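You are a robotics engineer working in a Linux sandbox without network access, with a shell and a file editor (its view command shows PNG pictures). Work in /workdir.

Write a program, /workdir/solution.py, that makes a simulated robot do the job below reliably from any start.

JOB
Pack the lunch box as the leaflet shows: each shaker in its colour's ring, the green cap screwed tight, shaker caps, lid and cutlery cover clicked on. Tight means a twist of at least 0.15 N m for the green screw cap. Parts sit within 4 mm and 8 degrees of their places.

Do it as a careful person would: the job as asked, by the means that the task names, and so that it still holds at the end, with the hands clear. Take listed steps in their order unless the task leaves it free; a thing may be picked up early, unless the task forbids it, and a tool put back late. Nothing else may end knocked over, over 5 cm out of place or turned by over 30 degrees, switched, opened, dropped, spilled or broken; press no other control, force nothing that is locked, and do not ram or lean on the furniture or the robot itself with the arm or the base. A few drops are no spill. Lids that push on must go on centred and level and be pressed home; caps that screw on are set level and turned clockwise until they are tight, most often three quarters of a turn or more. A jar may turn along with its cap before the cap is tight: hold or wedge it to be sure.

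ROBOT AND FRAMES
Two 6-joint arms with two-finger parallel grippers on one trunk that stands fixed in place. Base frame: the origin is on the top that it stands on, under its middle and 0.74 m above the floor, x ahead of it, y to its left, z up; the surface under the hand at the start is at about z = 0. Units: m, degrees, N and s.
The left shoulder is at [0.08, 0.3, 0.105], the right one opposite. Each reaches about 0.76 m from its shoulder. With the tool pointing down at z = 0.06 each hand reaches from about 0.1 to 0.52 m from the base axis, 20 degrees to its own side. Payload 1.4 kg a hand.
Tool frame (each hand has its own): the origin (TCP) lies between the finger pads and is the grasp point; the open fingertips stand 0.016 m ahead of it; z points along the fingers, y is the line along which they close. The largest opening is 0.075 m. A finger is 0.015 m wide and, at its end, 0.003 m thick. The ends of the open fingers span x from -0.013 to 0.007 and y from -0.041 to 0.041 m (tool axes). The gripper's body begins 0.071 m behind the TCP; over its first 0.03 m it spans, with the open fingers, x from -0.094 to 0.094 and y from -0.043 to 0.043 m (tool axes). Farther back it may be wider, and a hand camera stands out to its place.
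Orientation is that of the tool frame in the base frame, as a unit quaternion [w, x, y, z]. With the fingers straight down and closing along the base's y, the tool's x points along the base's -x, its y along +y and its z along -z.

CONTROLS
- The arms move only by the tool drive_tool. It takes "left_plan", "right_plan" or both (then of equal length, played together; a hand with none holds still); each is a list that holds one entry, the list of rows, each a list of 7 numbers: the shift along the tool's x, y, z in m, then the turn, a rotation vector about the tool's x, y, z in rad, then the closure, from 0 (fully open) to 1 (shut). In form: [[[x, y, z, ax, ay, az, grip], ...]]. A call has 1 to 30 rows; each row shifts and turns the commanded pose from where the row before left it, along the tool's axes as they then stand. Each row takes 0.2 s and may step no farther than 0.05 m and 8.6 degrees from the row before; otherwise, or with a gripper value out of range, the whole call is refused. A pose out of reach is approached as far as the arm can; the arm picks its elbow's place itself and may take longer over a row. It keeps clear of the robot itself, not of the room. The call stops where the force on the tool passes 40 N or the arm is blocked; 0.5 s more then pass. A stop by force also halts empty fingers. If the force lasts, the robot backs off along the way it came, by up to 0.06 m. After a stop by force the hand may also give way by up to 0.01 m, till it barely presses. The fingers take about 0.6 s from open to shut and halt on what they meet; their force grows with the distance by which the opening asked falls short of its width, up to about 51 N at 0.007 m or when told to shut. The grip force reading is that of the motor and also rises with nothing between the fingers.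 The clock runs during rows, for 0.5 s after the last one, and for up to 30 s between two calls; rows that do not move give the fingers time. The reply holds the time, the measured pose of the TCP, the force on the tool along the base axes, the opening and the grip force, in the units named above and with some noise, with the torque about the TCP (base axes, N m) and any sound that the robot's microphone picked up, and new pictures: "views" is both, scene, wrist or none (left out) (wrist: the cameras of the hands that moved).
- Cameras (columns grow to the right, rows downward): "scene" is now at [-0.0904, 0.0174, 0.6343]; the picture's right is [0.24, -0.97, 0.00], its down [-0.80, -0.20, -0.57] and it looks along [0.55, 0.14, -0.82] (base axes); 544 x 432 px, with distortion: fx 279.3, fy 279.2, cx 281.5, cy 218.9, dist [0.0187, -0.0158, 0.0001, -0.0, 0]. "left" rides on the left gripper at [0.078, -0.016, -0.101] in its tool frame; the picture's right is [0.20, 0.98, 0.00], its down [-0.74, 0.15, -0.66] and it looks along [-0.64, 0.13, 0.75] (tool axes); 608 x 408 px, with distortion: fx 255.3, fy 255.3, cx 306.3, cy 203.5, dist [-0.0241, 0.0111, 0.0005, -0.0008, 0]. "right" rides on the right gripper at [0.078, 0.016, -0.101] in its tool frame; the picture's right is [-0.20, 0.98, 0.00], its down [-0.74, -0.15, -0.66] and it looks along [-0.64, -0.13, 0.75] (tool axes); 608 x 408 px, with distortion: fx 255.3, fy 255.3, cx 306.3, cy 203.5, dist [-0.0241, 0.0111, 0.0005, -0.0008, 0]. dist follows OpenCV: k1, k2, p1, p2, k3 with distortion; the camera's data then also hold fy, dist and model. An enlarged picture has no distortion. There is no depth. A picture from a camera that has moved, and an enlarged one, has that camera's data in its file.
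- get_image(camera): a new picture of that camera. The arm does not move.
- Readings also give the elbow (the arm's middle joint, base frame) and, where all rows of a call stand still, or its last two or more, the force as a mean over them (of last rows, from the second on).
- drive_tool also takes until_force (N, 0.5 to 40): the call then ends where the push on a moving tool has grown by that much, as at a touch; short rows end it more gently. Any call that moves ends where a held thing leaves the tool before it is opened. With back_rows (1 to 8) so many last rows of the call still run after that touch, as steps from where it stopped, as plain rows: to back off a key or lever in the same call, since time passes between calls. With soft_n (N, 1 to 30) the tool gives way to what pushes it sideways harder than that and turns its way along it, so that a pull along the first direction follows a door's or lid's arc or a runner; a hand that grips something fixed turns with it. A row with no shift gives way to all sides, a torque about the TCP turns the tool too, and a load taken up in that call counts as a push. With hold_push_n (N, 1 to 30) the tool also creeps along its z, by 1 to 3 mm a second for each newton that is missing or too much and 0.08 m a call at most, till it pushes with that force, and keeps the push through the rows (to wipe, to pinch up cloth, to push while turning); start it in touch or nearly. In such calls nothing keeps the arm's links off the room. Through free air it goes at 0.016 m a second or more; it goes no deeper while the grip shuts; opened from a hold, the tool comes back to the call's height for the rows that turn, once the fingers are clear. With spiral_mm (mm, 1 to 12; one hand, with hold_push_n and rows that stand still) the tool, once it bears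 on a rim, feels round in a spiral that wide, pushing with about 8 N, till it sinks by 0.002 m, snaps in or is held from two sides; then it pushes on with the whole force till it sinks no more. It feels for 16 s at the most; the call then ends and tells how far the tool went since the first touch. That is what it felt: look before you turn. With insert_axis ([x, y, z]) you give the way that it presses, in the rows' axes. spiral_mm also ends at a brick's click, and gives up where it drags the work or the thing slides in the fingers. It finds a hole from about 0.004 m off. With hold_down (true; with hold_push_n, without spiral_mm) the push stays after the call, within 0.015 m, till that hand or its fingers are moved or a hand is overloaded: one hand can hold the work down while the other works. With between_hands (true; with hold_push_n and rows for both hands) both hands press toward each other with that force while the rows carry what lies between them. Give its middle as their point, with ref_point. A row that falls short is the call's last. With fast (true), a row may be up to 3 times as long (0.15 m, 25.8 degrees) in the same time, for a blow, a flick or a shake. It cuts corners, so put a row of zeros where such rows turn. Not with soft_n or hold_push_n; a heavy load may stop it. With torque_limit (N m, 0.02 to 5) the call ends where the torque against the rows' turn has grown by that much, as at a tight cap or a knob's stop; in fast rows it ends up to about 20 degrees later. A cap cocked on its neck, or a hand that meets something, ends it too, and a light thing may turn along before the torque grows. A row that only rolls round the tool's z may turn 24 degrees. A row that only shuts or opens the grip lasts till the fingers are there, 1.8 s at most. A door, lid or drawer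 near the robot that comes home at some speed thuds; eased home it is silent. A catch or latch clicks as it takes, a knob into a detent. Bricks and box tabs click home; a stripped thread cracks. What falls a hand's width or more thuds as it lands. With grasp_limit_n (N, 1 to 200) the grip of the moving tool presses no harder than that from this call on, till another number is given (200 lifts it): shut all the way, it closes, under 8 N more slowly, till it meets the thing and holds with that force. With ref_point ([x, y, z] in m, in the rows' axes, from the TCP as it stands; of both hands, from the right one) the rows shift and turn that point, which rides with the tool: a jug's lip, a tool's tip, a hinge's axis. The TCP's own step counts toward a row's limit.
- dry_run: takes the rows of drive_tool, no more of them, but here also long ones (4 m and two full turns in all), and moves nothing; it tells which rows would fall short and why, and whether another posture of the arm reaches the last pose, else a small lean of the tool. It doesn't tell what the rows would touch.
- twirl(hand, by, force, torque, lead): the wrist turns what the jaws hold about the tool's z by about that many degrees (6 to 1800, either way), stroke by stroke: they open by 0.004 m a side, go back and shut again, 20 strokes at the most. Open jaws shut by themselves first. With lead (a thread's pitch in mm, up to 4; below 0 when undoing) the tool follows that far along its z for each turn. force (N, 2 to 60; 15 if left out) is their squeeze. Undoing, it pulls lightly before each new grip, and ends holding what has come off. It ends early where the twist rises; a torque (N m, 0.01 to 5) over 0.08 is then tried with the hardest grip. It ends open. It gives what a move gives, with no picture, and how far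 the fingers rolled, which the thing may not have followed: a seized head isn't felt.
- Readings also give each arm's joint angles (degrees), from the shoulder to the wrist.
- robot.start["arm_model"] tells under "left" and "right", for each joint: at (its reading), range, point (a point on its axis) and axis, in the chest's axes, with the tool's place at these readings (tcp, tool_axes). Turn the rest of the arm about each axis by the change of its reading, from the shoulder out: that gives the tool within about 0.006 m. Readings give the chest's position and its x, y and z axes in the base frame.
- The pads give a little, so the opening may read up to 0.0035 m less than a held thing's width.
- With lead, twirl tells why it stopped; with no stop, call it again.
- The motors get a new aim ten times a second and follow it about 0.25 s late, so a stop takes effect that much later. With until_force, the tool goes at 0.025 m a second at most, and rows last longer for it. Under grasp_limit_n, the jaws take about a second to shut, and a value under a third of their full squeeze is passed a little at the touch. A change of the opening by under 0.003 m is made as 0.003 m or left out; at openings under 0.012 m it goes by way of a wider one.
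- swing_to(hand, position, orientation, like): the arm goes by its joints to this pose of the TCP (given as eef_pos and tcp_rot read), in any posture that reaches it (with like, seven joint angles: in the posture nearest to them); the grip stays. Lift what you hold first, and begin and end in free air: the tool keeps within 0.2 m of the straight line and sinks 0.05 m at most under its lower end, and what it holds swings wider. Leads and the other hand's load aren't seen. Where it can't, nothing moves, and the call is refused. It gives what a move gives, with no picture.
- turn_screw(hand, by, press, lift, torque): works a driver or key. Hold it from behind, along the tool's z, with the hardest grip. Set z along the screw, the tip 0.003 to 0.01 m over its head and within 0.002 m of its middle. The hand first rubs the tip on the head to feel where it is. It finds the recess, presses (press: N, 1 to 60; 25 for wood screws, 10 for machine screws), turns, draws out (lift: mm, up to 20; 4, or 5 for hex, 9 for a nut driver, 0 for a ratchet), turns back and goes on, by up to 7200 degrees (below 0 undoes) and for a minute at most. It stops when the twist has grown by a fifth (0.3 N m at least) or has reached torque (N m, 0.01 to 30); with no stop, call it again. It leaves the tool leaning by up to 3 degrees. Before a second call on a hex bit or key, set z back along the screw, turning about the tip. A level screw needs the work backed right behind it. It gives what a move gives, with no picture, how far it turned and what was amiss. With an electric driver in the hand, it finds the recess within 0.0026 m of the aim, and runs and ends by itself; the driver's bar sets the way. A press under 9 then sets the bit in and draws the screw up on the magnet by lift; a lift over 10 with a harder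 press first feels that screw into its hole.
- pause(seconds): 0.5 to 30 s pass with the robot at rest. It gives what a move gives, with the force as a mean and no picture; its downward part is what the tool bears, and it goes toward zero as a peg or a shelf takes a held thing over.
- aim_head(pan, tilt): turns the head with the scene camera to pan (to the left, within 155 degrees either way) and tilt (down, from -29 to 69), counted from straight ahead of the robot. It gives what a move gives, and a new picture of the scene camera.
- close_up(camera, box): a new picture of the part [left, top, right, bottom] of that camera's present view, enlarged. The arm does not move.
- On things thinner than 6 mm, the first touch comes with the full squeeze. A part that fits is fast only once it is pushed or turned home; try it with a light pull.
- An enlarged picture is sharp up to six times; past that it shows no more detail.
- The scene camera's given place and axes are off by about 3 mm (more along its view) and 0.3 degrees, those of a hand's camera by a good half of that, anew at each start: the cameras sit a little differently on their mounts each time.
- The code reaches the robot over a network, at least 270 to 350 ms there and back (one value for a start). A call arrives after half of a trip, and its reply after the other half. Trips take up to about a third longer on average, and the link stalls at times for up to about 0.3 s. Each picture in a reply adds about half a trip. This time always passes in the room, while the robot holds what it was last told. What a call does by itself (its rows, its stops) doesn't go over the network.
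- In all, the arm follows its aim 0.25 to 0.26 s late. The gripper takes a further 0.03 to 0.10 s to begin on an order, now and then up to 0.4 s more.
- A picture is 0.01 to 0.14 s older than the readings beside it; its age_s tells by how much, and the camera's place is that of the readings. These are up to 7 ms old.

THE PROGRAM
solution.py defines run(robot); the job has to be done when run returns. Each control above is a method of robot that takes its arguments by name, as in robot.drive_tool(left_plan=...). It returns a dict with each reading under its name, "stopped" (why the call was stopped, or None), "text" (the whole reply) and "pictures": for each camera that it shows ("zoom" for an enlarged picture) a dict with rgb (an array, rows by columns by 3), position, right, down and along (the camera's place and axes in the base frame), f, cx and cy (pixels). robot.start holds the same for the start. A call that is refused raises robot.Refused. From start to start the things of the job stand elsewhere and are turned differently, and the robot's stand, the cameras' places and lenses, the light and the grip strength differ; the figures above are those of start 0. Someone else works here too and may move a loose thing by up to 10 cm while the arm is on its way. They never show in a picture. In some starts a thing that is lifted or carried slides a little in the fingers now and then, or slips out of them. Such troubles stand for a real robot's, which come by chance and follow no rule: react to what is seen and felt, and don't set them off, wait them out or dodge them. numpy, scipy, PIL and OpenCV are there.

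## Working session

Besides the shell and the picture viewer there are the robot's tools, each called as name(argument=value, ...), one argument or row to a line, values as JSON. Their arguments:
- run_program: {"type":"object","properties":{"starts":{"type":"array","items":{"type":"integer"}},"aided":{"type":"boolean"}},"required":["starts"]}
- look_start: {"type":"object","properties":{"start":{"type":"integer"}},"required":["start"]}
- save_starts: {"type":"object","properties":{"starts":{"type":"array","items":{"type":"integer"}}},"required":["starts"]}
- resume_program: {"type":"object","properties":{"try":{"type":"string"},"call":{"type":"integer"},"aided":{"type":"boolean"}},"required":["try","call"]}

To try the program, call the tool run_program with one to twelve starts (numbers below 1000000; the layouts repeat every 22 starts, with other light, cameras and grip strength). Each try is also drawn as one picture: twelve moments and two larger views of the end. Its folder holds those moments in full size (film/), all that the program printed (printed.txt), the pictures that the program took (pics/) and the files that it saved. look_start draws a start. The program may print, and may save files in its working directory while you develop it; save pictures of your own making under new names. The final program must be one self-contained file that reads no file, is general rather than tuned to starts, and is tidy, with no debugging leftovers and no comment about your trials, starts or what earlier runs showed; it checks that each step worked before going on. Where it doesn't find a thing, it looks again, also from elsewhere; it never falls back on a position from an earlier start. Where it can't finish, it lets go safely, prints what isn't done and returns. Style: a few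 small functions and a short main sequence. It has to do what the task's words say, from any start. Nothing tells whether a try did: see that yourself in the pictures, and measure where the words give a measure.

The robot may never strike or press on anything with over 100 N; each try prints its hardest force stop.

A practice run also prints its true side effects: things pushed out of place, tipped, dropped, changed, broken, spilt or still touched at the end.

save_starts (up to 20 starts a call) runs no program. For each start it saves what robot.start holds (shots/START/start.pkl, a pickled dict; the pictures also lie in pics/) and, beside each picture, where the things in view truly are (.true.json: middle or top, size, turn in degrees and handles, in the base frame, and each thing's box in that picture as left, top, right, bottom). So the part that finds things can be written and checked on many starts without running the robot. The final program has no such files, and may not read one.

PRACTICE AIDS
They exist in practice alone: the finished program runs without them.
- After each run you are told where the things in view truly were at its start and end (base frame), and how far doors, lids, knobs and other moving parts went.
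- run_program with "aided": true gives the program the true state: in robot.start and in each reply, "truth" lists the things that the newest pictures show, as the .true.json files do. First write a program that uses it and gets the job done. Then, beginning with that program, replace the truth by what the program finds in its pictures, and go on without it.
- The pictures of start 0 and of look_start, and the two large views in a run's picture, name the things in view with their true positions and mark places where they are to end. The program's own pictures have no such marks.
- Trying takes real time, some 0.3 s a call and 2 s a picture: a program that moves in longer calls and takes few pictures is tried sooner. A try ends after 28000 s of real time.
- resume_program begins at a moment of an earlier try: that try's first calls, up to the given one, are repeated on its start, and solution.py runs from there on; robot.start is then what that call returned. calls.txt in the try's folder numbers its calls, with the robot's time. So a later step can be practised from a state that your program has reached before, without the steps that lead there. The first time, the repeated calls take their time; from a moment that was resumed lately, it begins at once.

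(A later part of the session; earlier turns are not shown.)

View /workdir/runs/057_start348/film.png

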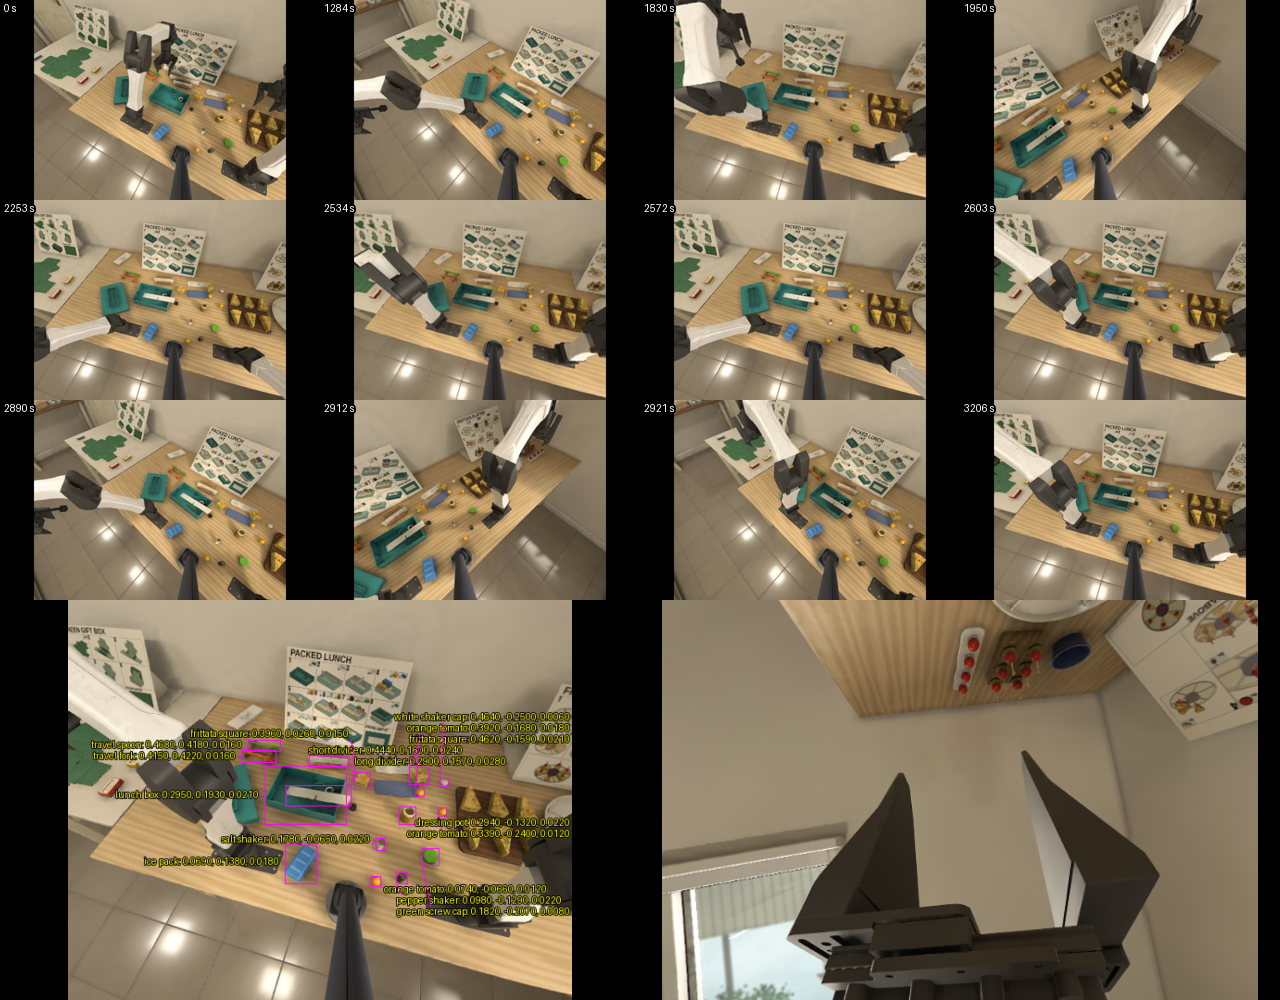

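View /workdir/tmp/v0.png

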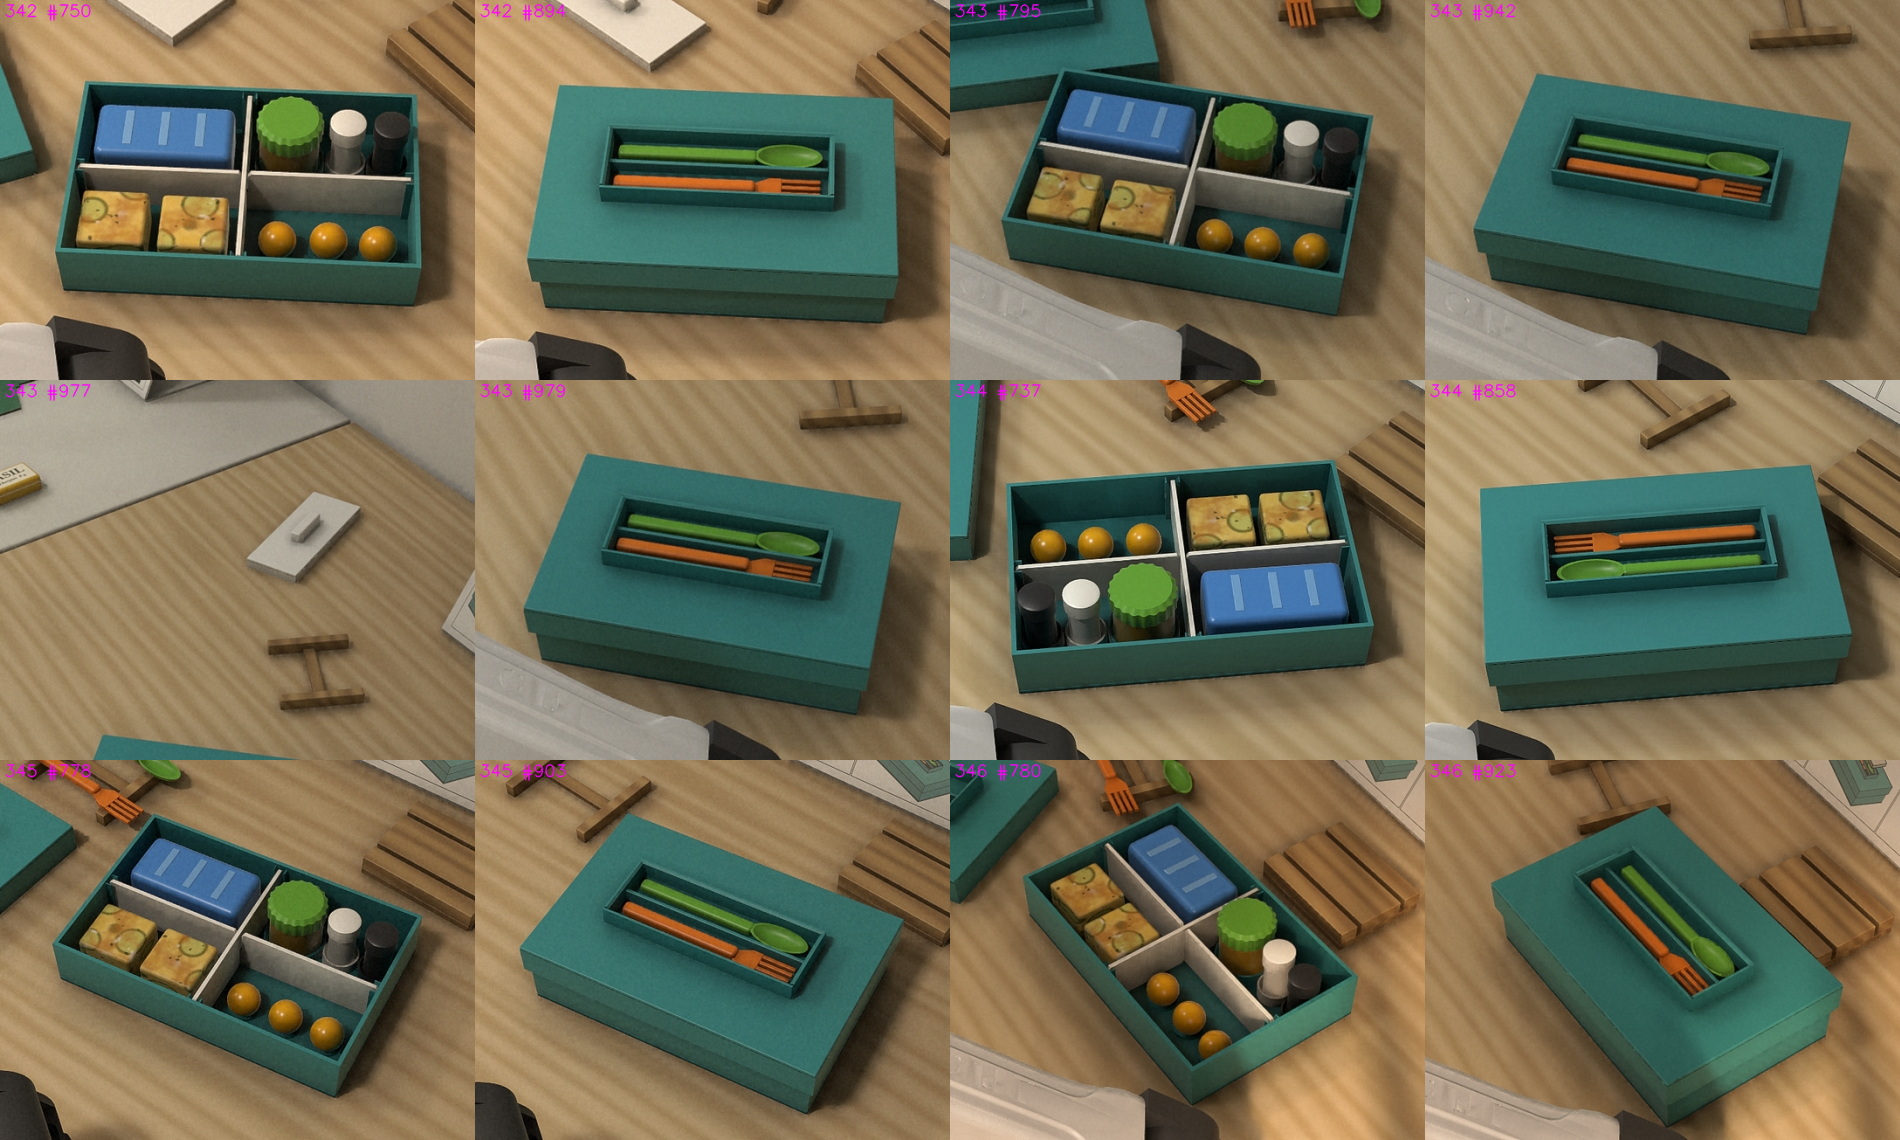

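View /workdir/tmp/v1.png

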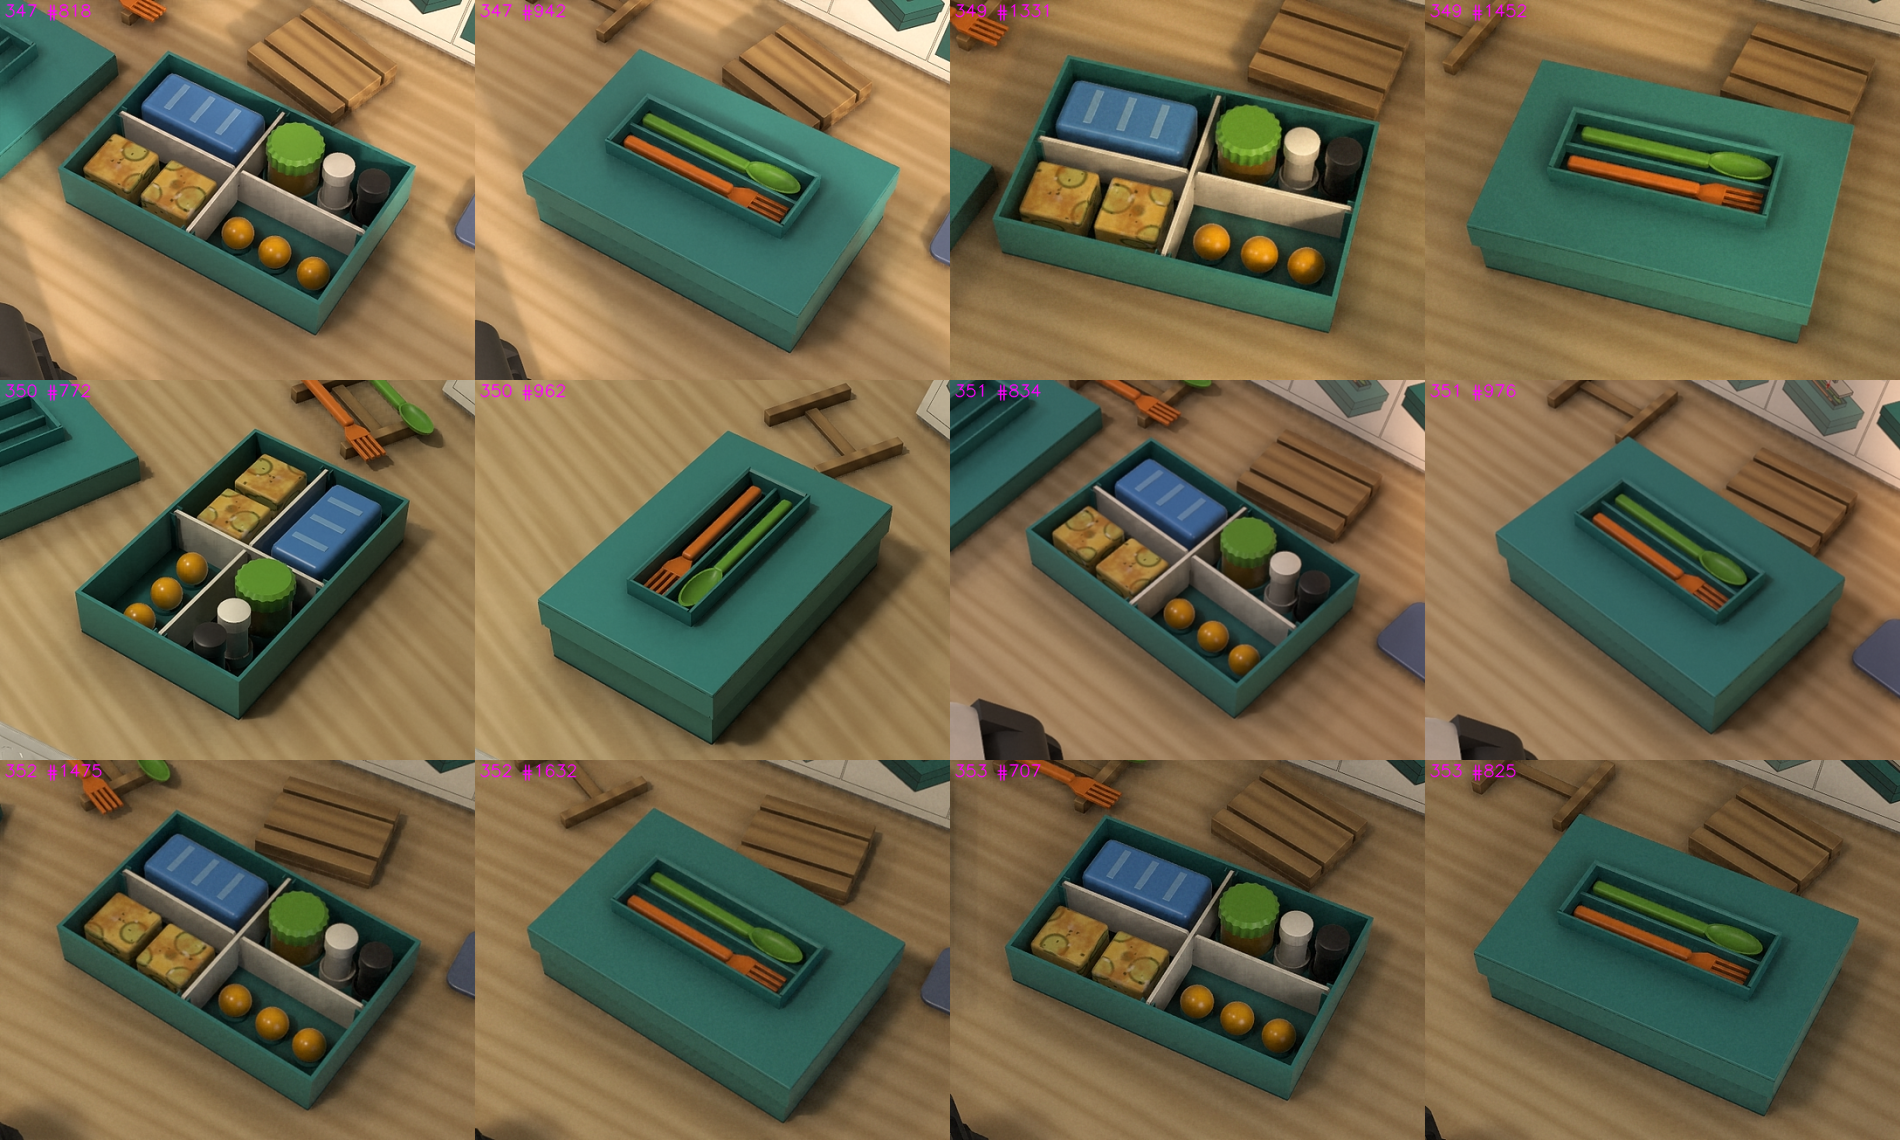

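View /workdir/tmp/v2.png

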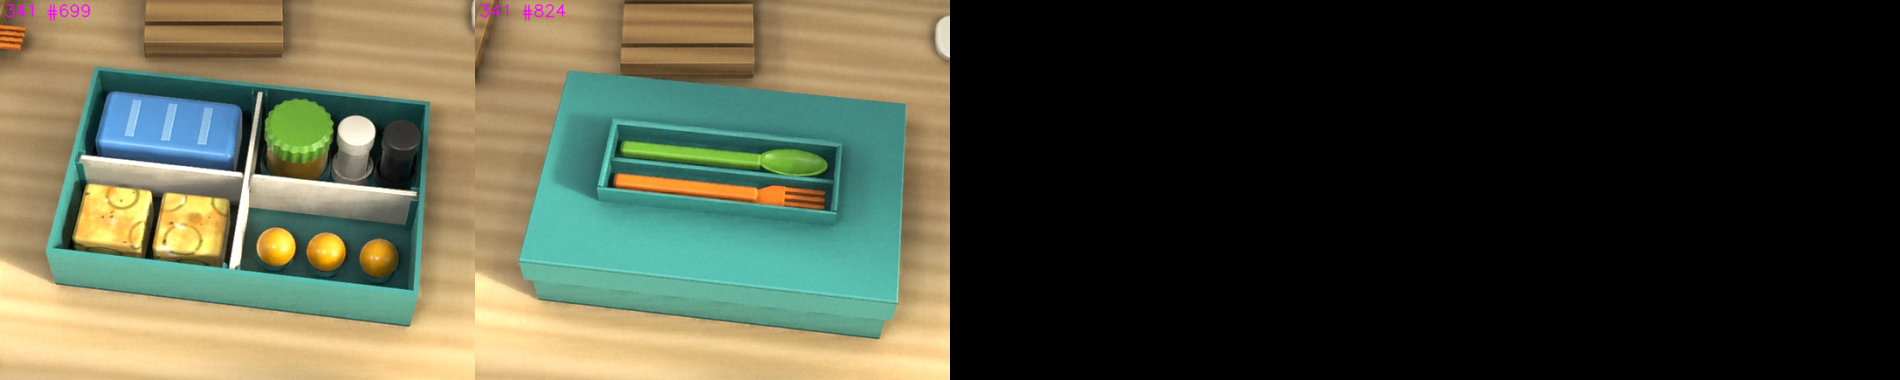

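```bash
cd /workdir; cat dev/ver.py; sed -n '/^# ------.* fitting parts/,$p' src/l_moves.py
```

```text
"""ver.py RUN: montages of the head close-ups before the lid and before the cover."""
import sys,glob,os,re,json,cv2,numpy as np
sys.path.insert(0,'/workdir/dev')
from mont import mont
run=sys.argv[1]
A,B,L,M=[],[],[],[]
for d in sorted(glob.glob('/workdir/runs/%s_start*'%run),key=lambda s:int(s.split('start')[1])):
    fs=sorted(glob.glob(d+'/pics/*.png'),key=lambda f:int(os.path.basename(f).split('_')[0]))
    hz=[b for a,b in zip(fs,fs[1:]) if a.endswith('_scene.png') and b.endswith('_zoom.png') and int(os.path.basename(b).split('_')[0])>400]
    # the head close-ups of inspect stand alone (one zoom after one scene picture)
    alone=[z for z in hz if not (fs.index(z)+1<len(fs) and fs[fs.index(z)+1].endswith('_zoom.png') and json.load(open(fs[fs.index(z)+1][:-3]+'json')).get('position')==json.load(open(z[:-3]+'json')).get('position'))]
    print(os.path.basename(d),[os.path.basename(z)[:-9] for z in alone])
    for z in alone:
        im=cv2.imread(z)[:,:,::-1]; s=480/max(im.shape[1],im.shape[0]*480/380); im=cv2.resize(im,None,fx=s,fy=s,interpolation=cv2.INTER_AREA)
        hsv=cv2.cvtColor(np.ascontiguousarray(im),cv2.COLOR_RGB2HSV)
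        A.append(im); L.append(d.split('start')[1]+' #'+os.path.basename(z)[:-9])
for k in range(0,len(A),12):
    mont(A[k:k+12],'/workdir/tmp/v%d.png'%(k//12),4,1.0,L[k:k+12])
# ---------------------------------------------------------------- fitting parts

# No ring or seat leads these to their places. So far off they may seem to lie.
UNGUIDED = {FRITTATA: 3.1, ICE_PACK: 3.1, SPOON: 4, FORK: 4}


def slant(part, target):
    """The direction in which a part goes in at first."""
    return target[:3, :3] @ (-6.6 * part.kind.thin, 0, -10)


def aim_at(scene, part, step):
    """Carries a part over its place and measures both. Gives the part's target, turned as suits the hand."""
    arm, base = part.carrier, scene[step.base]
    for _ in range(4):
        tool, above = poise(scene, part, base.pose @ step.offset, part.hold)
        offset = inv(base.pose) @ tool @ inv(part.hold.grasp)
        view = look_at(scene, arm, base.root, above, slant(part, base.pose @ offset))
        if not has(part.hold) or not part.kind.thin and not check_hold(scene, part):
            raise Trouble(f'the {part.name} has slipped in the fingers')
        before = base.pose
        off = locate(scene, base, view)
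        if part.kind in (LID, COVER) and off < 5:
            base.put(before)
        if off < 15:
            if not part.kind.thin or sight_along(scene, part):
                return base.pose @ offset
            regrip(scene, part)
    raise Trouble(f'the {part.name} cannot be lined up with the {base.name}')


def proud(part, target):
    """How high a held part stands above its target."""
    return part.pose[2, 3] - target[2, 3]


def rest(scene, part, target):
    """Whether a part is down, or the fingertips are if they stand out beneath it."""
    return proud(part, target) + min(carried(inv(part.offset), PAD)[:, 2].min(), 0) < 4.5


def seat(scene, part, target):
    """Presses a part into its slots or its ring. On the ring's rim it feels for the way in."""
    arm = part.carrier
    if proud(part, target) > 4 and not part.kind.thin:
        arm.feel()
        note('  felt', twist(inv(target) @ part.pose).round(1))
        check_hold(scene, part)
    for force in (6, 12):
        if proud(part, target) > 1:
            arm.press(force)
    return proud(part, target) < 4 and lean(part.pose) < 8


def push_home(part, target):
    """Presses a part harder and harder, unless it stands on a rim. Gives whether it has snapped."""
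    arm = part.carrier
    with suppress(Trouble):
        for force in (8, 14, 20, 26, 31, 36, 42):
            if arm.snapped or not -12 < proud(part, target) < (12 if force == 8 else 4.5):
                break
            arm.press(force)
            note('  press', force, twist(inv(target) @ part.pose).round(1), arm.load)
    return arm.snapped


def click(scene, part, target):
    """Presses a part on till it snaps. If it doesn't, the hand feels for the way in and presses again."""
    if not push_home(part, target):
        part.carrier.relax()
        if proud(part, target) < 12:
            part.carrier.feel()
            note('  felt', twist(inv(target) @ part.pose).round(1))
    return push_home(part, target)


def stroke(part, target, grasp, force):
    """Turns a held cap once under a push, and takes a new grip for the next turn. Gives the torque that it took."""
    arm, torque = part.carrier, 0
    with suppress(Trouble):
        arm.press(force)
        arm.slide(target @ turn(z=-STROKE) @ grasp, 4)
        torque = arm.torque
        note('  turn', force, arm.torque, round(twist(arm.pose @ inv(arm.tool(arm.goal)))[5], 2), twist(inv(target) @ part.pose).round(1), arm.robot.last[arm.hand + '_contact_force'])
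    return torque


def screw(scene, part, target):
    """Screws a cap on in short strokes, pressing so that its pot stays put, till the wrist feels that it is tight."""
    arm, torques = part.carrier, [0, 0]
    arm.press(5)
    if proud(part, target) > 8:
        return False
    grasp = shift(z=1.5) @ inv(level(part.pose)) @ arm.pose
    for count in range(18):
        torques.append(stroke(part, target, grasp, 26 if torques[-1] > 0.12 or count > 11 else 14))
        if min(torques[-2:]) > 0.13 and torques[-1] > 0.28 or min(torques[-4:]) > 0.16:
            return True
        arm.relax()
        arm.grip(part.hold.width + 7)
        arm.slide(target @ turn(z=STROKE) @ grasp, 8)
        arm.grip(0, part.kind.force)
    return False


def lower(part, tools):
    """Takes the tool that holds a part through some poses and toward the last. Gives whether it wasn't held up on the way."""
    arm = part.carrier
    for tool in tools[:-1]:
        arm.slide(tool, 3)
        note('    at', twist(inv(tool) @ arm.pose).round(1))
        if arm.pose[2, 3] > tool[2, 3] + 9:
            return False
    arm.settle(tools[-1], part.kind.soft)
    return True


def astray(scene, step):
    """How far a picture shows a part that is down, between the fingers, to lie beside its place, if nothing guides it."""
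    part, base = scene[step.part], scene[step.base]
    arm = part.carrier
    if part.kind in CUTLERY:  # Fingertips that stand out beneath it hold it above the floor.
        arm.relax()
        arm.grip(part.hold.gape, part.kind.force)
    if part.kind in UNGUIDED:
        view = arm.look()
        under = refit(scene, base, view, freedom(base, 2), 9)
        place = under.pose @ step.offset
        guess = shift(z=0.3 - proud(part, place)) @ part.pose
        fit = Fit([view], part.kind.solids, guess, (2, 2, 0.6, 1.5, 1.5, 2), 6, scene.bodies(part))
        note('  astray', round(under.score, 2), round(fit.score, 2), twist(inv(place) @ fit.pose)[:3].round(1), twist(inv(base.pose) @ under.pose).round(1))
        if min(under.score, fit.score) > 0.6:
            return (fit.pose - place)[:2, 3]
    return np.zeros(2)


def insert(scene, part, step):
    """Lowers a held part into its place and makes it fast. Tries again where it catches on a rim or lands beside it."""
    arm, trim = part.carrier, np.zeros(2)
    for attempt, nudge in enumerate((0, 0, 1.4, -1.4)):
        nudge *= part.kind.thin or part.kind in CUTLERY and not trim.any()
        target = shift(*trim) @ aim_at(scene, part, step) @ shift(y=nudge)
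        tools = [target @ offset @ inv(part.offset) for offset in (*way_in(part.kind), shift())]
        above = shift(z=max(target[2, 3] + headroom(scene, part, target) - (tools[0] @ part.offset)[2, 3], 0)) @ tools[0]
        travel(scene, arm, above, 0.8, slant(part, target))
        arm.snapped = False
        if lower(part, tools) and step.finish(scene, part, target):
            note('  down', twist(inv(target) @ part.pose).round(1), twist(inv(scene[step.base].pose @ step.offset) @ part.pose)[:3].round(1))
            off = astray(scene, step)
            if norm(off) < (2.1, 2.6, 3.1, np.inf)[attempt] + 0.3 * (part.kind in CUTLERY):
                return
            trim = trim - 0.7 * off
            if part.kind in CUTLERY:
                clasp(part, part.hold)
        note('  caught', twist(inv(target) @ part.pose).round(1))
        arm.relax()
        arm.slide(above)
        scene[step.base].root.doubt = 4
        if part.kind.thin:
            regrip(scene, part)
    part.failures.append((arm.hand, part.hold.tilt))
    raise Trouble(f'the {part.name} does not go into its place')


def measure(scene, step, views):
    """Where the clearest of some pictures shows a part that has been put in, and whether that is off its place."""
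    part, base = scene[step.part], scene[step.base]
    loose = np.array([2.5, 2.5, 1, 2, 2, 4]) * (1, 1, 1, part.kind is not TOMATO, part.kind is not TOMATO, part.kind.period > 0)
    at, score = part.pose, None
    for view in views:
        guess = at if score and score > 0.6 else part.pose
        flat, free = (Fit([view], part.kind.solids, guess, loose * (1, 1, play, play, play, 1), span, scene.bodies(part))
                      for play, span in ((0.25, 4.5), (1, 8)))
        fit = free if free.score > flat.score + 0.07 else flat  # A shaded end can pass for a raised one.
        if fit.count >= 25 and (score is None or fit.score > score - 0.05):
            at, score = fit.pose, fit.score
    place = part.like(base.pose @ step.offset)
    at = shift(z=max(place[2, 3] - at[2, 3], 0)) @ at
    off = twist(inv(place) @ at)
    note('  verify', part.name, score and round(score, 2), fit.count, off.round(1), twist(inv(base.pose @ step.offset) @ at)[:2].round(1))
    far, askew = (UNGUIDED[part.kind], 6.5) if part.kind in UNGUIDED else (4.6, 8)
    return at, score is not None and (score < 0.35 or norm(off[:2]) > far or off[2] > 3.8 or norm(off[3:]) > askew)


def verify(scene, step):
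    """Looks at a part with the hand that put it in, and counts it as loose again if it isn't in its place."""
    part, base = scene[step.part], scene[step.base]
    view = look_at(scene, part.hold.arm, part, base.pose @ part.lookout)
    locate(scene, base, view)
    at, amiss = measure(scene, step, [view])
    if amiss:
        at, amiss = measure(scene, step, [view, part.hold.arm.look(part.hem)])
    if amiss:
        scene.done.discard(part.name)
        part.put(at)
        part.adrift, part.doubt = proud(part, base.pose @ step.offset) > 2.5 or lean(at) > 3, 4
        raise Trouble(f'the {part.name} does not sit right')
    if step.finish is rest:
        part.put(level(at, (base.pose @ step.offset)[2, 3]), base)
```

```bash
cd /workdir; cat dev/ls.py; grep -n -i "left the tool" runs/057_start348/calls.txt | head; head -3 runs/057_start348/calls.txt | cut -c1-200; ls runs/057_start348/pics | grep png | awk -F_ '$1>60 && $1<260' | tr '\n' ' '; sed -n 1,400p src/h_scene.py | sed -n '/^class Scene/,$p'
```

```text
import glob,os,sys
fs=sorted(glob.glob('/workdir/runs/%s/pics/*.png'%sys.argv[1]),key=lambda f:int(os.path.basename(f).split('_')[0]))
print(' '.join(os.path.basename(f)[:-4].replace('_left','L').replace('_right','R').replace('_zoom','z').replace('_scene','S') for f in fs if int(sys.argv[2])<=int(os.path.basename(f).split('_')[0])<=int(sys.argv[3])))
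1 0.9 s swing_to
2 7.8 s drive_tool
3 10.1 s drive_tool
063_left.png 067_left.png 069_left.png 072_left.png 080_right.png 084_right.png 086_right.png 089_right.png 091_right.png 094_right.png 096_right.png 098_right.png 101_right.png 103_right.png 107_right.png 109_right.png 117_left.png 128_zoom.png 141_scene.png 142_zoom.png 143_zoom.png 144_scene.png 145_zoom.png 146_zoom.png 147_scene.png 148_zoom.png 149_zoom.png 150_scene.png 151_zoom.png 152_zoom.png 153_scene.png 154_zoom.png 155_zoom.png 156_scene.png 157_zoom.png 158_zoom.png 163_scene.png 164_zoom.png 165_zoom.png 166_scene.png 167_zoom.png 168_zoom.png 169_scene.png 170_zoom.png 171_zoom.png 172_scene.png 173_zoom.png 174_zoom.png 175_scene.png 176_zoom.png 177_zoom.png 178_scene.png 179_zoom.png 180_zoom.png 183_left.png 185_left.png 189_left.png 191_left.png 196_right.png 198_right.png 204_left.png 208_right.png 214_left.png 216_left.png 218_left.png 223_right.png 228_left.png 231_left.png 233_left.png 236_left.png 238_left.png 241_left.png 243_left.png 249_right.png 256_left.png 258_left.png class Scene:
    """The robot and what it knows of the things round it."""

    def __init__(self, robot):
        self.robot = robot
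        self.arms = [Arm(robot, hand) for hand in SIDE]
        self.parts = {name: Part(name, kind) for name, kind in THINGS.items()}
        self.done, self.borders = set(), None

    def __getitem__(self, name):
        return self.parts[name]

    @property
    def zone(self):
        """The middle and the radius of where the things of the job may lie, which is before their leaflet."""
        leaflet = self['leaflet']
        return (carried(leaflet.pose, (-200, 0, 0))[:2], 660) if leaflet.known else ((250, 0), 1000)

    def bodies(self, *but):
        return [part.body for part in self.parts.values() if part.known and part not in but]

    def loose(self):
        """The things of the job that lie by themselves."""
        return [part for part in self.parts.values() if part.kind.holds and part.carrier is None]

    def stake_out(self):
        """Takes the stretch of table that the things of the job lie on as the one to work in."""
        self.borders = ConvexHull(np.concatenate([part.hem[:, :2] for part in self.loose() if part.known])).equations

    def beyond(self, points):
        return (points[..., :2] @ self.borders[:, :2].T + self.borders[:, 2]).max(-1)


def ground(scene, part, at):
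    """The height of what a part would lie on at this place."""
    flat = [other.body for other in scene.parts.values() if other.known and other.kind in (TRAY, DISH, BOX, LID, COVER)]
    return max(100 - cast(flat, np.r_[at[:2, 3], 100], np.array([[0, 0, -1.0]]))[0][0], 0) if part.kind.small else at[2, 3]


def pick_out(scene, part, views, surer=0.0, around=(250, 0), radius=1000):
    """Where some pictures show a part lying, apart from other things that are known; None if they don't."""
    kind, best, found = part.kind, part.kind.merit + surer, None
    taken = [other.body for other in scene.parts.values() if other is not part and other.known
             and (other.kind.solids[0].colour == kind.solids[0].colour or other.kind in (LEAFLET, BOARD) or other.kind.small)]
    for shape in (kind, kind.on_side) if part.adrift and (kind.thin or kind in (POT, SALT, PEPPER, FRITTATA)) else (kind,):
        for merit, at, view in search(views, shape, part.footing[2, 3], np.array(around), radius, taken):
            sight = view.eye - at[:3, 3]
            at = shift(*sight * (ground(scene, part, at) - at[2, 3]) / sight[2]) @ at
            at = part.like(at) if shape is kind else at @ kind.toppled
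            merit -= 0.17 * any(apart(at, ghost) < 20 for ghost in part.ghosts)
            if merit > best:
                best, found = merit, at
    return found


def find(scene, parts, views, *zone):
    """Puts those of some parts that are missing where the pictures show them."""
    for part in parts:
        if not part.known and (at := pick_out(scene, part, views, *zone)) is not None:
            part.put(at)


def orient(scene, views):
    """Takes the empty box to lie end for end, if its white and black rings show clearly better that way."""
    def merit(at):
        fits = (Fit([view], BOX.solids[1:5], at, (3, 3, 0, 0, 0, 0), 4, [(BOX.solids[:1], at)], most=150) for view in views)
        return max(fit.score * min(fit.count / 50, 1) for fit in fits)

    box = scene['box']
    if box.known and not scene.done and merit(box.pose @ turn(z=180)) > max(merit(box.pose) + 0.3, 0.58):
        box.put(box.pose @ turn(z=180))


def head_view(scene, pan, crops):
    """Enlarged pictures from the head at this pan. `crops` gives their boxes for the whole picture."""
    whole = View(scene.robot.aim_head(pan=pan, tilt=58)['pictures']['scene'])
    views = [View(scene.robot.close_up(camera='scene', box=box)['pictures']['zoom']) for box in crops(whole)]
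    for view in views:
        view.screens = [body for arm in scene.arms for body in arm.bodies()]
    return views


def halves(view):
    boxes = (np.tile(view.centre, 2) + view.focal[0] * np.array([-0.35, y - 0.28, 0.35, y + 0.28]) for y in (-0.24, 0.24))
    return [[int(edge) for edge in box] for box in boxes]


def survey(scene, parts, postures):
    """Looks the table over from the head for these parts, with the arms out of the way in some postures.
    Gives the pictures."""
    views, leaflet = [], scene['leaflet']
    for posture in postures:
        for arm in scene.arms:
            stow(scene, arm, posture)
        views += [view for pan in (-70, -42, -14, 70, 42, 14) for view in head_view(scene, pan, halves)]
    arms = [view.screens for view in views]
    for part in parts:
        for view, screens in zip(views, arms):
            view.screens = screens + [leaflet.body] * leaflet.known
        if part.name == 'rack':
            for _, at, _ in search(views, RACKED, 0, np.zeros(2), 1200)[:1]:
                part.put(at)
                scene['long divider'].put(at @ shift(0, 22, 6))
                scene['short divider'].put(at @ shift(0, -22, 6))
        elif part.name == 'rest':
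            if scene['fork'].known:
                part.put(level(scene['fork'].pose, 0) @ shift(y=26.5))
        else:
            if part.adrift:
                find(scene, [part], views, SURE, part.pose[:2, 3], 150)
            find(scene, [part], views, *((SURE, *scene.zone) if part.kind.holds else ()))
    orient(scene, views)
    return views
```

```bash
cd /workdir; cat src/f_search.py; cat dev/harness.py; cat dev/wrapper.py
```

```text
# ---------------------------------------------------------------- finding things

def within_reach(points):
    return (np.hypot(points[:, 0] - 60, abs(points[:, 1]) - 300) < 780) & (points[:, 0] > -130)


def vacant(bodies, points):
    """Which points lie outside the hulls of all these bodies."""
    return np.all([(carried(inv(at), points) @ solid.planes[0][:, :3].T + solid.planes[0][:, 3]).max(-1) > 4
                   for solids, at in [*bodies, (STAND, np.eye(4))] for solid in solids], 0)


def rim_match(view, kind, places, z, gap, stride=1):
    """For places (x, y, heading): how well the picture has the kind's colours a gap inside its outline and not outside."""
    angle = np.radians(places[:, 2])
    spin, middle = np.complex64(np.exp(1j * angle))[:, None], np.complex64(places[:, :2] @ (1, 1j))[:, None]
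    pixel = np.hypot(abs(middle - complex(*view.eye[:2])), view.eye[2]) / view.focal[0]
    gap, steps = np.float32(np.maximum(gap, np.minimum(3.5 * pixel, 6))), []
    for colour, points, normals, spans in kind.rims:
        points, normals = (np.complex64(part[::stride] @ (1, 1j)) * spin for part in (points, normals))
        points += middle
        far_side = ((points - complex(*view.eye[:2])) * normals.conj()).real > 0
        heights = np.where(far_side, *np.float32(z + spans[::stride, ::-1].T))
        probes = (points + way * normals for way in (-gap, gap))
        inner, outer = (view.shows(colour, cv2.merge([probe.real, probe.imag, heights])) for probe in probes)
        steps.append(np.where(np.minimum(inner, outer) < 0, 0.2, inner * (1 - 0.9 * outer)))
    return np.hstack(steps).mean(1)


def candidates(view, kind, z, around, radius, count, taken):
    """The best few places of a kind in one picture, each as its match and its pose."""
    stride = max(1, int(0.6 * kind.step * view.focal[0] / norm(view.eye - np.r_[around[:2], 0])))
    coloured = cv2.dilate(view.likeness(kind.rims[0][0])[::stride, ::stride], np.ones((5, 5))) > 50
    spots = view.at_height(np.argwhere(coloured)[:, ::-1] * stride, z + kind.rims[0][3].mean())
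    spots[:, :2] = (spots[:, :2] / kind.step).round() * kind.step
    near = (norm(spots[:, :2] - around[:2], axis=1) < radius + kind.radius) & within_reach(spots)
    spots = np.unique(spots[near].round(2), axis=0)
    spots = spots[~view.hidden(spots)]
    if not len(spots):
        return []
    middle = kind.rims[0][1].mean(0)
    headings = np.arange(0, max(kind.period, 1), np.degrees(1.4 * kind.step / norm(kind.rims[0][1] - middle, axis=1).max()))
    offsets = np.array([np.r_[-turn(z=angle)[:2, :2] @ middle, angle] for angle in headings])
    places = (spots[:, None] * (1, 1, 0) + offsets).reshape(-1, 3)
    for stride, kept in ((4, 1500), (1, 300)):
        batches = np.array_split(places, len(places) // 20000 + 1)
        match = np.concatenate([rim_match(view, kind, batch, z, kind.step, stride) for batch in batches])
        if stride == 1:
            match *= vacant(taken, places * (1, 1, 0) + (0, 0, z + 6))
        best = np.argsort(-match)[:kept]
        places, match = places[best], match[best]
    found = []
    for value, (x, y, angle) in zip(match, places):
        if value > 0.25 and len(found) < count and all(norm(at[:2, 3] - (x, y)) > 5 * kind.step for _, at in found):
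            found.append((value, pose((x, y, z), (0, 0, angle))))
    return found


def search(views, kind, z, around, radius, taken=()):
    """The likely poses of a kind of thing at a height, near a point and outside some bodies. Each comes with its merit
    and the view that shows it; the best is the first."""
    rough = [(value, at, view) for view in views for value, at in candidates(view, kind, z, around, radius, 4, taken)]
    tried, fitted = [], []
    for _, at, view in sorted(rough, key=lambda item: -item[0]):
        if len(tried) == 12 or sum(apart(at, other) < 4 * kind.step for other in tried) > 3:
            continue
        tried.append(at)
        for guess in (at, at @ turn(z=180)) if kind.period == 360 else (at,):
            loose = (2 * kind.step, 2 * kind.step, 0, 0, 0, 6 if kind.period else 0)
            fit = Fit([view], kind.solids, guess, loose, 2 * kind.step, most=250)
            place = np.r_[fit.pose[:2, 3], heading(fit.pose[:, 0])]
            match = rim_match(view, kind, place[None], z, 1 + 0.4 * kind.step)[0]
            if norm(place[:2] - around[:2]) < radius and vacant(taken, carried(fit.pose, 0.6 * kind.hem + (0, 0, 6))).all():
                fitted.append((np.sqrt(match * fit.score), fit.pose, view))
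    return sorted(fitted, key=lambda item: -item[0])
"""Development wrapper: logs calls, saves fit overlays, pickles the scene at checkpoints."""
import sys,traceback,types
sys.path.insert(0,'/workdir/dev')
import lib
from lib import *
G=lib.__dict__
LOG=open('log.txt','w',buffering=1)
def log(*a): print(*a,file=LOG)
KNOWN={'time','chest position','chest axes','head pan, tilt',''}
class Rec:
    def __init__(s,robot): s.r=robot; s.Refused=robot.Refused; s.start=robot.start; s.n=0; s.truth={}; s.log=[]; s.t=0; s.kept=[]; s.lags=[]; s.see(robot.start)
    scene=None; cap=1800
    def keep(s,view,part,fit,guess=None):
        v=copy(view); v.__dict__={k:x for k,x in v.__dict__.items() if k not in('smooth','tint','screens')}; v._likeness={}
        s.kept.append(dict(n=s.n,view=v,name=part.name,guess=fit.guess if guess is None else guess,hold=part.hold[1:],pose=fit.pose,tool=part.carrier.pose,hand=part.carrier.hand,parts={n:p.pose for n,p in s.scene.parts.items() if p.known},truth=dict(s.fresh)))
    def mark(s,scene,step):
        log('  TRUE',inbox(s,scene[step.part])); save(scene,step.part)
    def see(s,r):
        seen={}
        for t in r.get('truth') or []: seen.setdefault(t['name'],[]).append(t)
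        s.truth.update(seen); s.fresh=seen
    def __getattr__(s,n):
        if n.startswith('__'): raise AttributeError(n)
        def f(**k):
            s.n+=1
            if s.n>s.cap: raise KeyboardInterrupt('cap')
            r=getattr(s.r,n)(**k); s.see(r); s.last=r; s.t=r.get('time',s.t)
            s.log.append((s.n,n,{a:b for a,b in k.items()},{a:b for a,b in r.items() if a not in('pictures',)}))
            if n=='drive_tool' and s.scene:
                for a in s.scene.arms:
                    if a.hand+'_plan' in k: s.lags.append((s.n,a.hand,a.joints.copy(),joints_for(a.hand,reading(r,a.hand)),a.aim.copy(),a.goal.copy(),a.sense.copy(),0,a.push,len(k[a.hand+'_plan'][0])))
            if r.get('stopped'): log('#%d STOP'%s.n,r['stopped'])
            t=r.get('text','')
            for l in t.split('\n'):
                if l.split(':')[0] not in KNOWN and not l.startswith(('stops so far','stopped in','left_','right_','left joints','right joints')) and n in('drive_tool','swing_to'): log('#%d'%s.n,l[:200])
            return r
        return f
TRUE={'box':'lunch box','lid':'lunch box lid','cover':'cutlery cover','frittata':'frittata square','tomato':'orange tomato','pot':'dressing pot','green cap':'green screw cap','white cap':'white shaker cap','black cap':'black shaker cap','spoon':'travel spoon','fork':'travel fork'}
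def true_of(R,part):
    n=part.name.rstrip(' 123'); T=[truth_pose(t) for t in R.truth.get(TRUE.get(n,n),[])]
    return min(T,key=lambda t:norm(t[:3,3]-part.pose[:3,3])) if T and part.known else None
def err(R,part,at=None):
    t=true_of(R,part); at=part.pose if at is None else at
    if t is None: return None
    return np.r_[at[:3,3]-t[:3,3],wrapped(heading(at[:,0])-heading(t[:,0]),part.kind.period) if part.kind.period else 0].round(1)
def save(scene,name):
    ix={id(a):a.hand for a in scene.arms}; ix.update({id(p):p.name for p in scene.parts.values()})
    d=dict(n=scene.robot.n,origin=getattr(scene,'origin',os.getcwd()),arms=[{k:v for k,v in a.__dict__.items() if k not in('robot','frame')} for a in scene.arms],
      parts={n:dict({k:v for k,v in p.__dict__.items() if k not in('kind','carrier','hold')},carrier=ix.get(id(p.carrier))) for n,p in scene.parts.items()},
      scene={k:v for k,v in scene.__dict__.items() if k not in('robot','arms','parts')})
    pickle.dump(d,open('ck_%s.pkl'%name.replace(' ','_'),'wb')); log('== checkpoint',name,'call',scene.robot.n,'t',scene.robot.t,'cpu %.0f'%time.process_time())
def load(R,f):
    d=pickle.load(open(f,'rb')); scene=Scene.__new__(Scene); scene.robot=R; scene.arms=[]; scene.__dict__.update(d.get('scene',{})); scene.origin=d.get('origin',os.path.dirname(f))
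    for a in d['arms']:
        arm=Arm.__new__(Arm); arm.__dict__.update(push=0,refused=[],heard=''); arm.__dict__.update(a); arm.robot=R; scene.arms.append(arm)
        if 'frame' not in a: arm.frame=View(R.r.get_image(camera=arm.hand)['pictures'][arm.hand] if hasattr(R,'r') else load_pic('/workdir/start0/pics/000_%s.png'%arm.hand))
        else: arm.frame=a['frame']
    scene.parts={n:Part(n,G['THINGS'][n]) for n in d['parts']}
    ix={a.hand:a for a in scene.arms}; ix.update(scene.parts)
    for n,p in d['parts'].items(): scene.parts[n].__dict__.update(p,carrier=ix.get(p['carrier']))
    if R is not None: R.n=d['n']; R.scene=scene
    return scene
def main(fn):
    def run(robot):
        R=Rec(robot); G['print']=G['note']=log
        try: fn(R)
        except BaseException: traceback.print_exc(file=LOG); print(traceback.format_exc()[-600:])
        pickle.dump(R.log,open('log.pkl','wb')); pickle.dump(R.lags,open('lags.pkl','wb')); pickle.dump([dict(k,view=k['view'].__dict__) for k in R.kept],open('kept.pkl','wb')); import resource; print('calls',R.n,'t',R.t,'cpu %.0f'%time.process_time(),'MB',resource.getrusage(0).ru_maxrss//1000)
    return run
# ---- overlays of every fit made through refit
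_refit=G['refit']; os.makedirs('fits',exist_ok=True)
def refit(scene,part,view,*a,**k):
    f=_refit(scene,part,view,*a,**k)
    if scene.robot is not None and getattr(f,'outlines',None):
        im=cv2.resize(view.rgb,None,fx=2,fy=2,interpolation=cv2.INTER_CUBIC); o=f.outlines[0]; P=view.pixels(carried(f.pose,o.points))*2+.5
        for p,c in zip(P,o.coloured): cv2.circle(im,(int(p[0]*16),int(p[1]*16)),14,(255,0,255) if c else (255,255,0),-1,cv2.LINE_AA,4)
        lo=np.maximum(P.min(0)-60,0).astype(int); hi=(P.max(0)+60).astype(int)
        refit.n+=1; cv2.imwrite('fits/%03d_%d_%s.jpg'%(scene.robot.n,refit.n%10,part.name.replace(' ','_')),im[lo[1]:hi[1],lo[0]:hi[0],::-1])
    return f
refit.n=0; G['refit']=refit
def inbox(R,part,base='lunch box'):
    n=part.name.rstrip(' 123'); T=R.truth.get(TRUE.get(n,n),[]); b=R.truth.get(base)
    if not T or not b or not part.known: return None
    t=min(T,key=lambda t:norm(truth_pose(t)[:3,3]-part.pose[:3,3]))
    return '%s tilt %s top %.0f%s'%(twist(inv(truth_pose(b[0]))@truth_pose(t))[[0,1,2,5]].round(1),t['tilt'],1000*t['foot_top_z'][1],'' if t['name'] in R.fresh and base in R.fresh else ' stale')
def survey_errors(R,scene):
    E={n:err(R,p) if p.known else 'MISSING' for n,p in scene.parts.items() if p.kind.holds}
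    G_=[e for e in E.values() if isinstance(e,np.ndarray)]
    if not G_: return [n for n,e in E.items() if isinstance(e,str)]
    m=np.median(G_,0)*(1,1,0,0)
    return m[:2],{n:e if isinstance(e,str) else (e-m).round() for n,e in E.items() if isinstance(e,str) or e is not None and abs(e-m).max()>4}
import sys; sys.path.insert(0,'/workdir/dev')
from harness import *
@main
def run(R):
    scene=R.scene=Scene(R)
    get_ready(scene); save(scene,'calibrated')
    R.aim_head(pan=heading(scene['box'].pose[:,3]-HEAD)*.6,tilt=55)
    log('survey',survey_errors(R,scene))
    work(scene); finish(scene)
```

```bash
cd /workdir; python3 dev/ls.py 057_start348 85 600; echo; python3 dev/ls.py 057_start349 60 760; echo; python3 dev/ls.py 057_start352 60 900; sed -n 100,142p runs/057_start348/calls.txt | tr '\n' ';'
```

```text
086R 089R 091R 094R 096R 098R 101R 103R 107R 109R 117L 128z 141S 142z 143z 144S 145z 146z 147S 148z 149z 150S 151z 152z 153S 154z 155z 156S 157z 158z 163S 164z 165z 166S 167z 168z 169S 170z 171z 172S 173z 174z 175S 176z 177z 178S 179z 180z 183L 185L 189L 191L 196R 198R 204L 208R 214L 216L 218L 223R 228L 231L 233L 236L 238L 241L 243L 249R 256L 258L 263R 267L 274S 275z 276z 277S 278z 279z 280S 281z 282z 283S 284z 285z 286S 287z 288z 289S 290z 291z 296S 297z 298z 299S 300z 301z 302S 303z 304z 305S 306z 307z 308S 309z 310z 311S 312z 313z 316L 318L 321L 323L 328R 330R 335L 340R 345L 347L 349L 354R 359L 361L 363L 367L 369L 371L 373L 379R 386L 388L 392R 396L 403S 404z 405z 406S 407z 408z 409S 410z 411z 412S 413z 414z 415S 416z 417z 418S 419z 420z 425S 426z 427z 428S 429z 430z 431S 432z 433z 434S 435z 436z 437S 438z 439z 440S 441z 442z 445L 447L 450L 452L 456R 458R 464L 468R 473L 475L 477L 482R 487L 489L 491L 494L 496L 498L 501L 507R 512L 514L 518R 523L 529S 530z 531z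 532S 533z 534z 535S 536z 537z 538S 539z 540z 541S 542z 543z 544S 545z 546z 551S 552z 553z 554S 555z 556z 557S 558z 559z 560S 561z 562z 563S 564z 565z 566S 567z 568z 571L 573L 576L 578L 582R 584R 589L 594R 599L

062L 066L 070L 074L 081R 085R 088R 091R 093R 096R 098R 101R 103R 107R 109R 112R 119L 132z 136L 137z 169z 174L 175z 206z 210L 211z 238z 243L 244z 274z 280L 281z 311z 315L 316z 348z 352L 353z 382z 386L 387z 417z 424L 425z 451z 455L 456z 485z 489L 490z 519z 524L 525z 553z 566L 572S 573z 574z 575S 576z 577z 578S 579z 580z 581S 582z 583z 584S 585z 586z 587S 588z 589z 594S 595z 596z 597S 598z 599z 600S 601z 602z 603S 604z 605z 606S 607z 608z 609S 610z 611z 614L 616L 618L 632L 639R 641R 652z 659L 665z 688z 691L 692z 707L 710L 720z 723L 724z 737L 743R 745z

061L 065L 068L 072L 080R 082R 085R 088R 090R 093R 095R 098R 101R 104R 106R 108R 116L 129z 133L 134z 167z 171L 172z 204z 208L 209z 238z 241L 242z 270z 276L 277z 304z 308L 309z 336z 339L 340z 374z 377L 378z 410z 415L 416z 443z 446L 447z 477z 480L 481z 510z 513L 514z 544z 562L 568S 569z 570z 571S 572z 573z 574S 575z 576z 577S 578z 579z 580S 581z 582z 583S 584z 585z 590S 591z 592z 593S 594z 595z 596S 597z 598z 599S 600z 601z 602S 603z 604z 605S 606z 607z 612S 613z 614z 615S 616z 617z 618S 619z 620z 621S 622z 623z 624S 625z 626z 627S 628z 629z 634S 635z 636z 637S 638z 639z 640S 641z 642z 643S 644z 645z 646S 647z 648z 649S 650z 651z 656S 657z 658z 659S 660z 661z 662S 663z 664z 665S 666z 667z 668S 669z 670z 671S 672z 673z 678S 679z 680z 681S 682z 683z 684S 685z 686z 687S 688z 689z 690S 691z 692z 693S 694z 695z 700S 701z 702z 703S 704z 705z 706S 707z 708z 709S 710z 711z 712S 713z 714z 715S 716z 717z 722S 723z 724z 725S 726z 727z 728S 729z 730z 731S 732z 733z 734S 735z 736z 737S 738z 739z 743L 745L 747L 757z 764R 771z 791z 794R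 795z 811R 817L 827z 830L 831z 847L 852R 855z 870z 888L 890z
100 268.7 s drive_tool;101 269.1 s close_up;102 271.8 s drive_tool;103 275.1 s drive_tool;104 276.1 s swing_to;105 277.2 s swing_to;106 278.7 s drive_tool;107 280.5 s drive_tool;108 287.4 s drive_tool;109 291.2 s drive_tool;110 292.3 s swing_to;111 298.0 s drive_tool;112 300.3 s aim_head;113 300.8 s close_up;114 301.3 s close_up;115 303.2 s aim_head;116 303.7 s close_up;117 304.2 s close_up;118 306.0 s aim_head;119 306.5 s close_up;120 307.0 s close_up;121 309.5 s aim_head;122 310.0 s close_up;123 310.7 s close_up;124 312.5 s aim_head;125 313.0 s close_up;126 313.5 s close_up;127 315.3 s aim_head;128 315.8 s close_up;129 316.3 s close_up;130 317.5 s swing_to;131 323.0 s drive_tool;132 324.1 s swing_to;133 329.5 s drive_tool;134 331.8 s aim_head;135 332.4 s close_up;136 332.9 s close_up;137 334.7 s aim_head;138 335.2 s close_up;139 335.7 s close_up;140 337.5 s aim_head;141 338.1 s close_up;142 338.6 s close_up;
```

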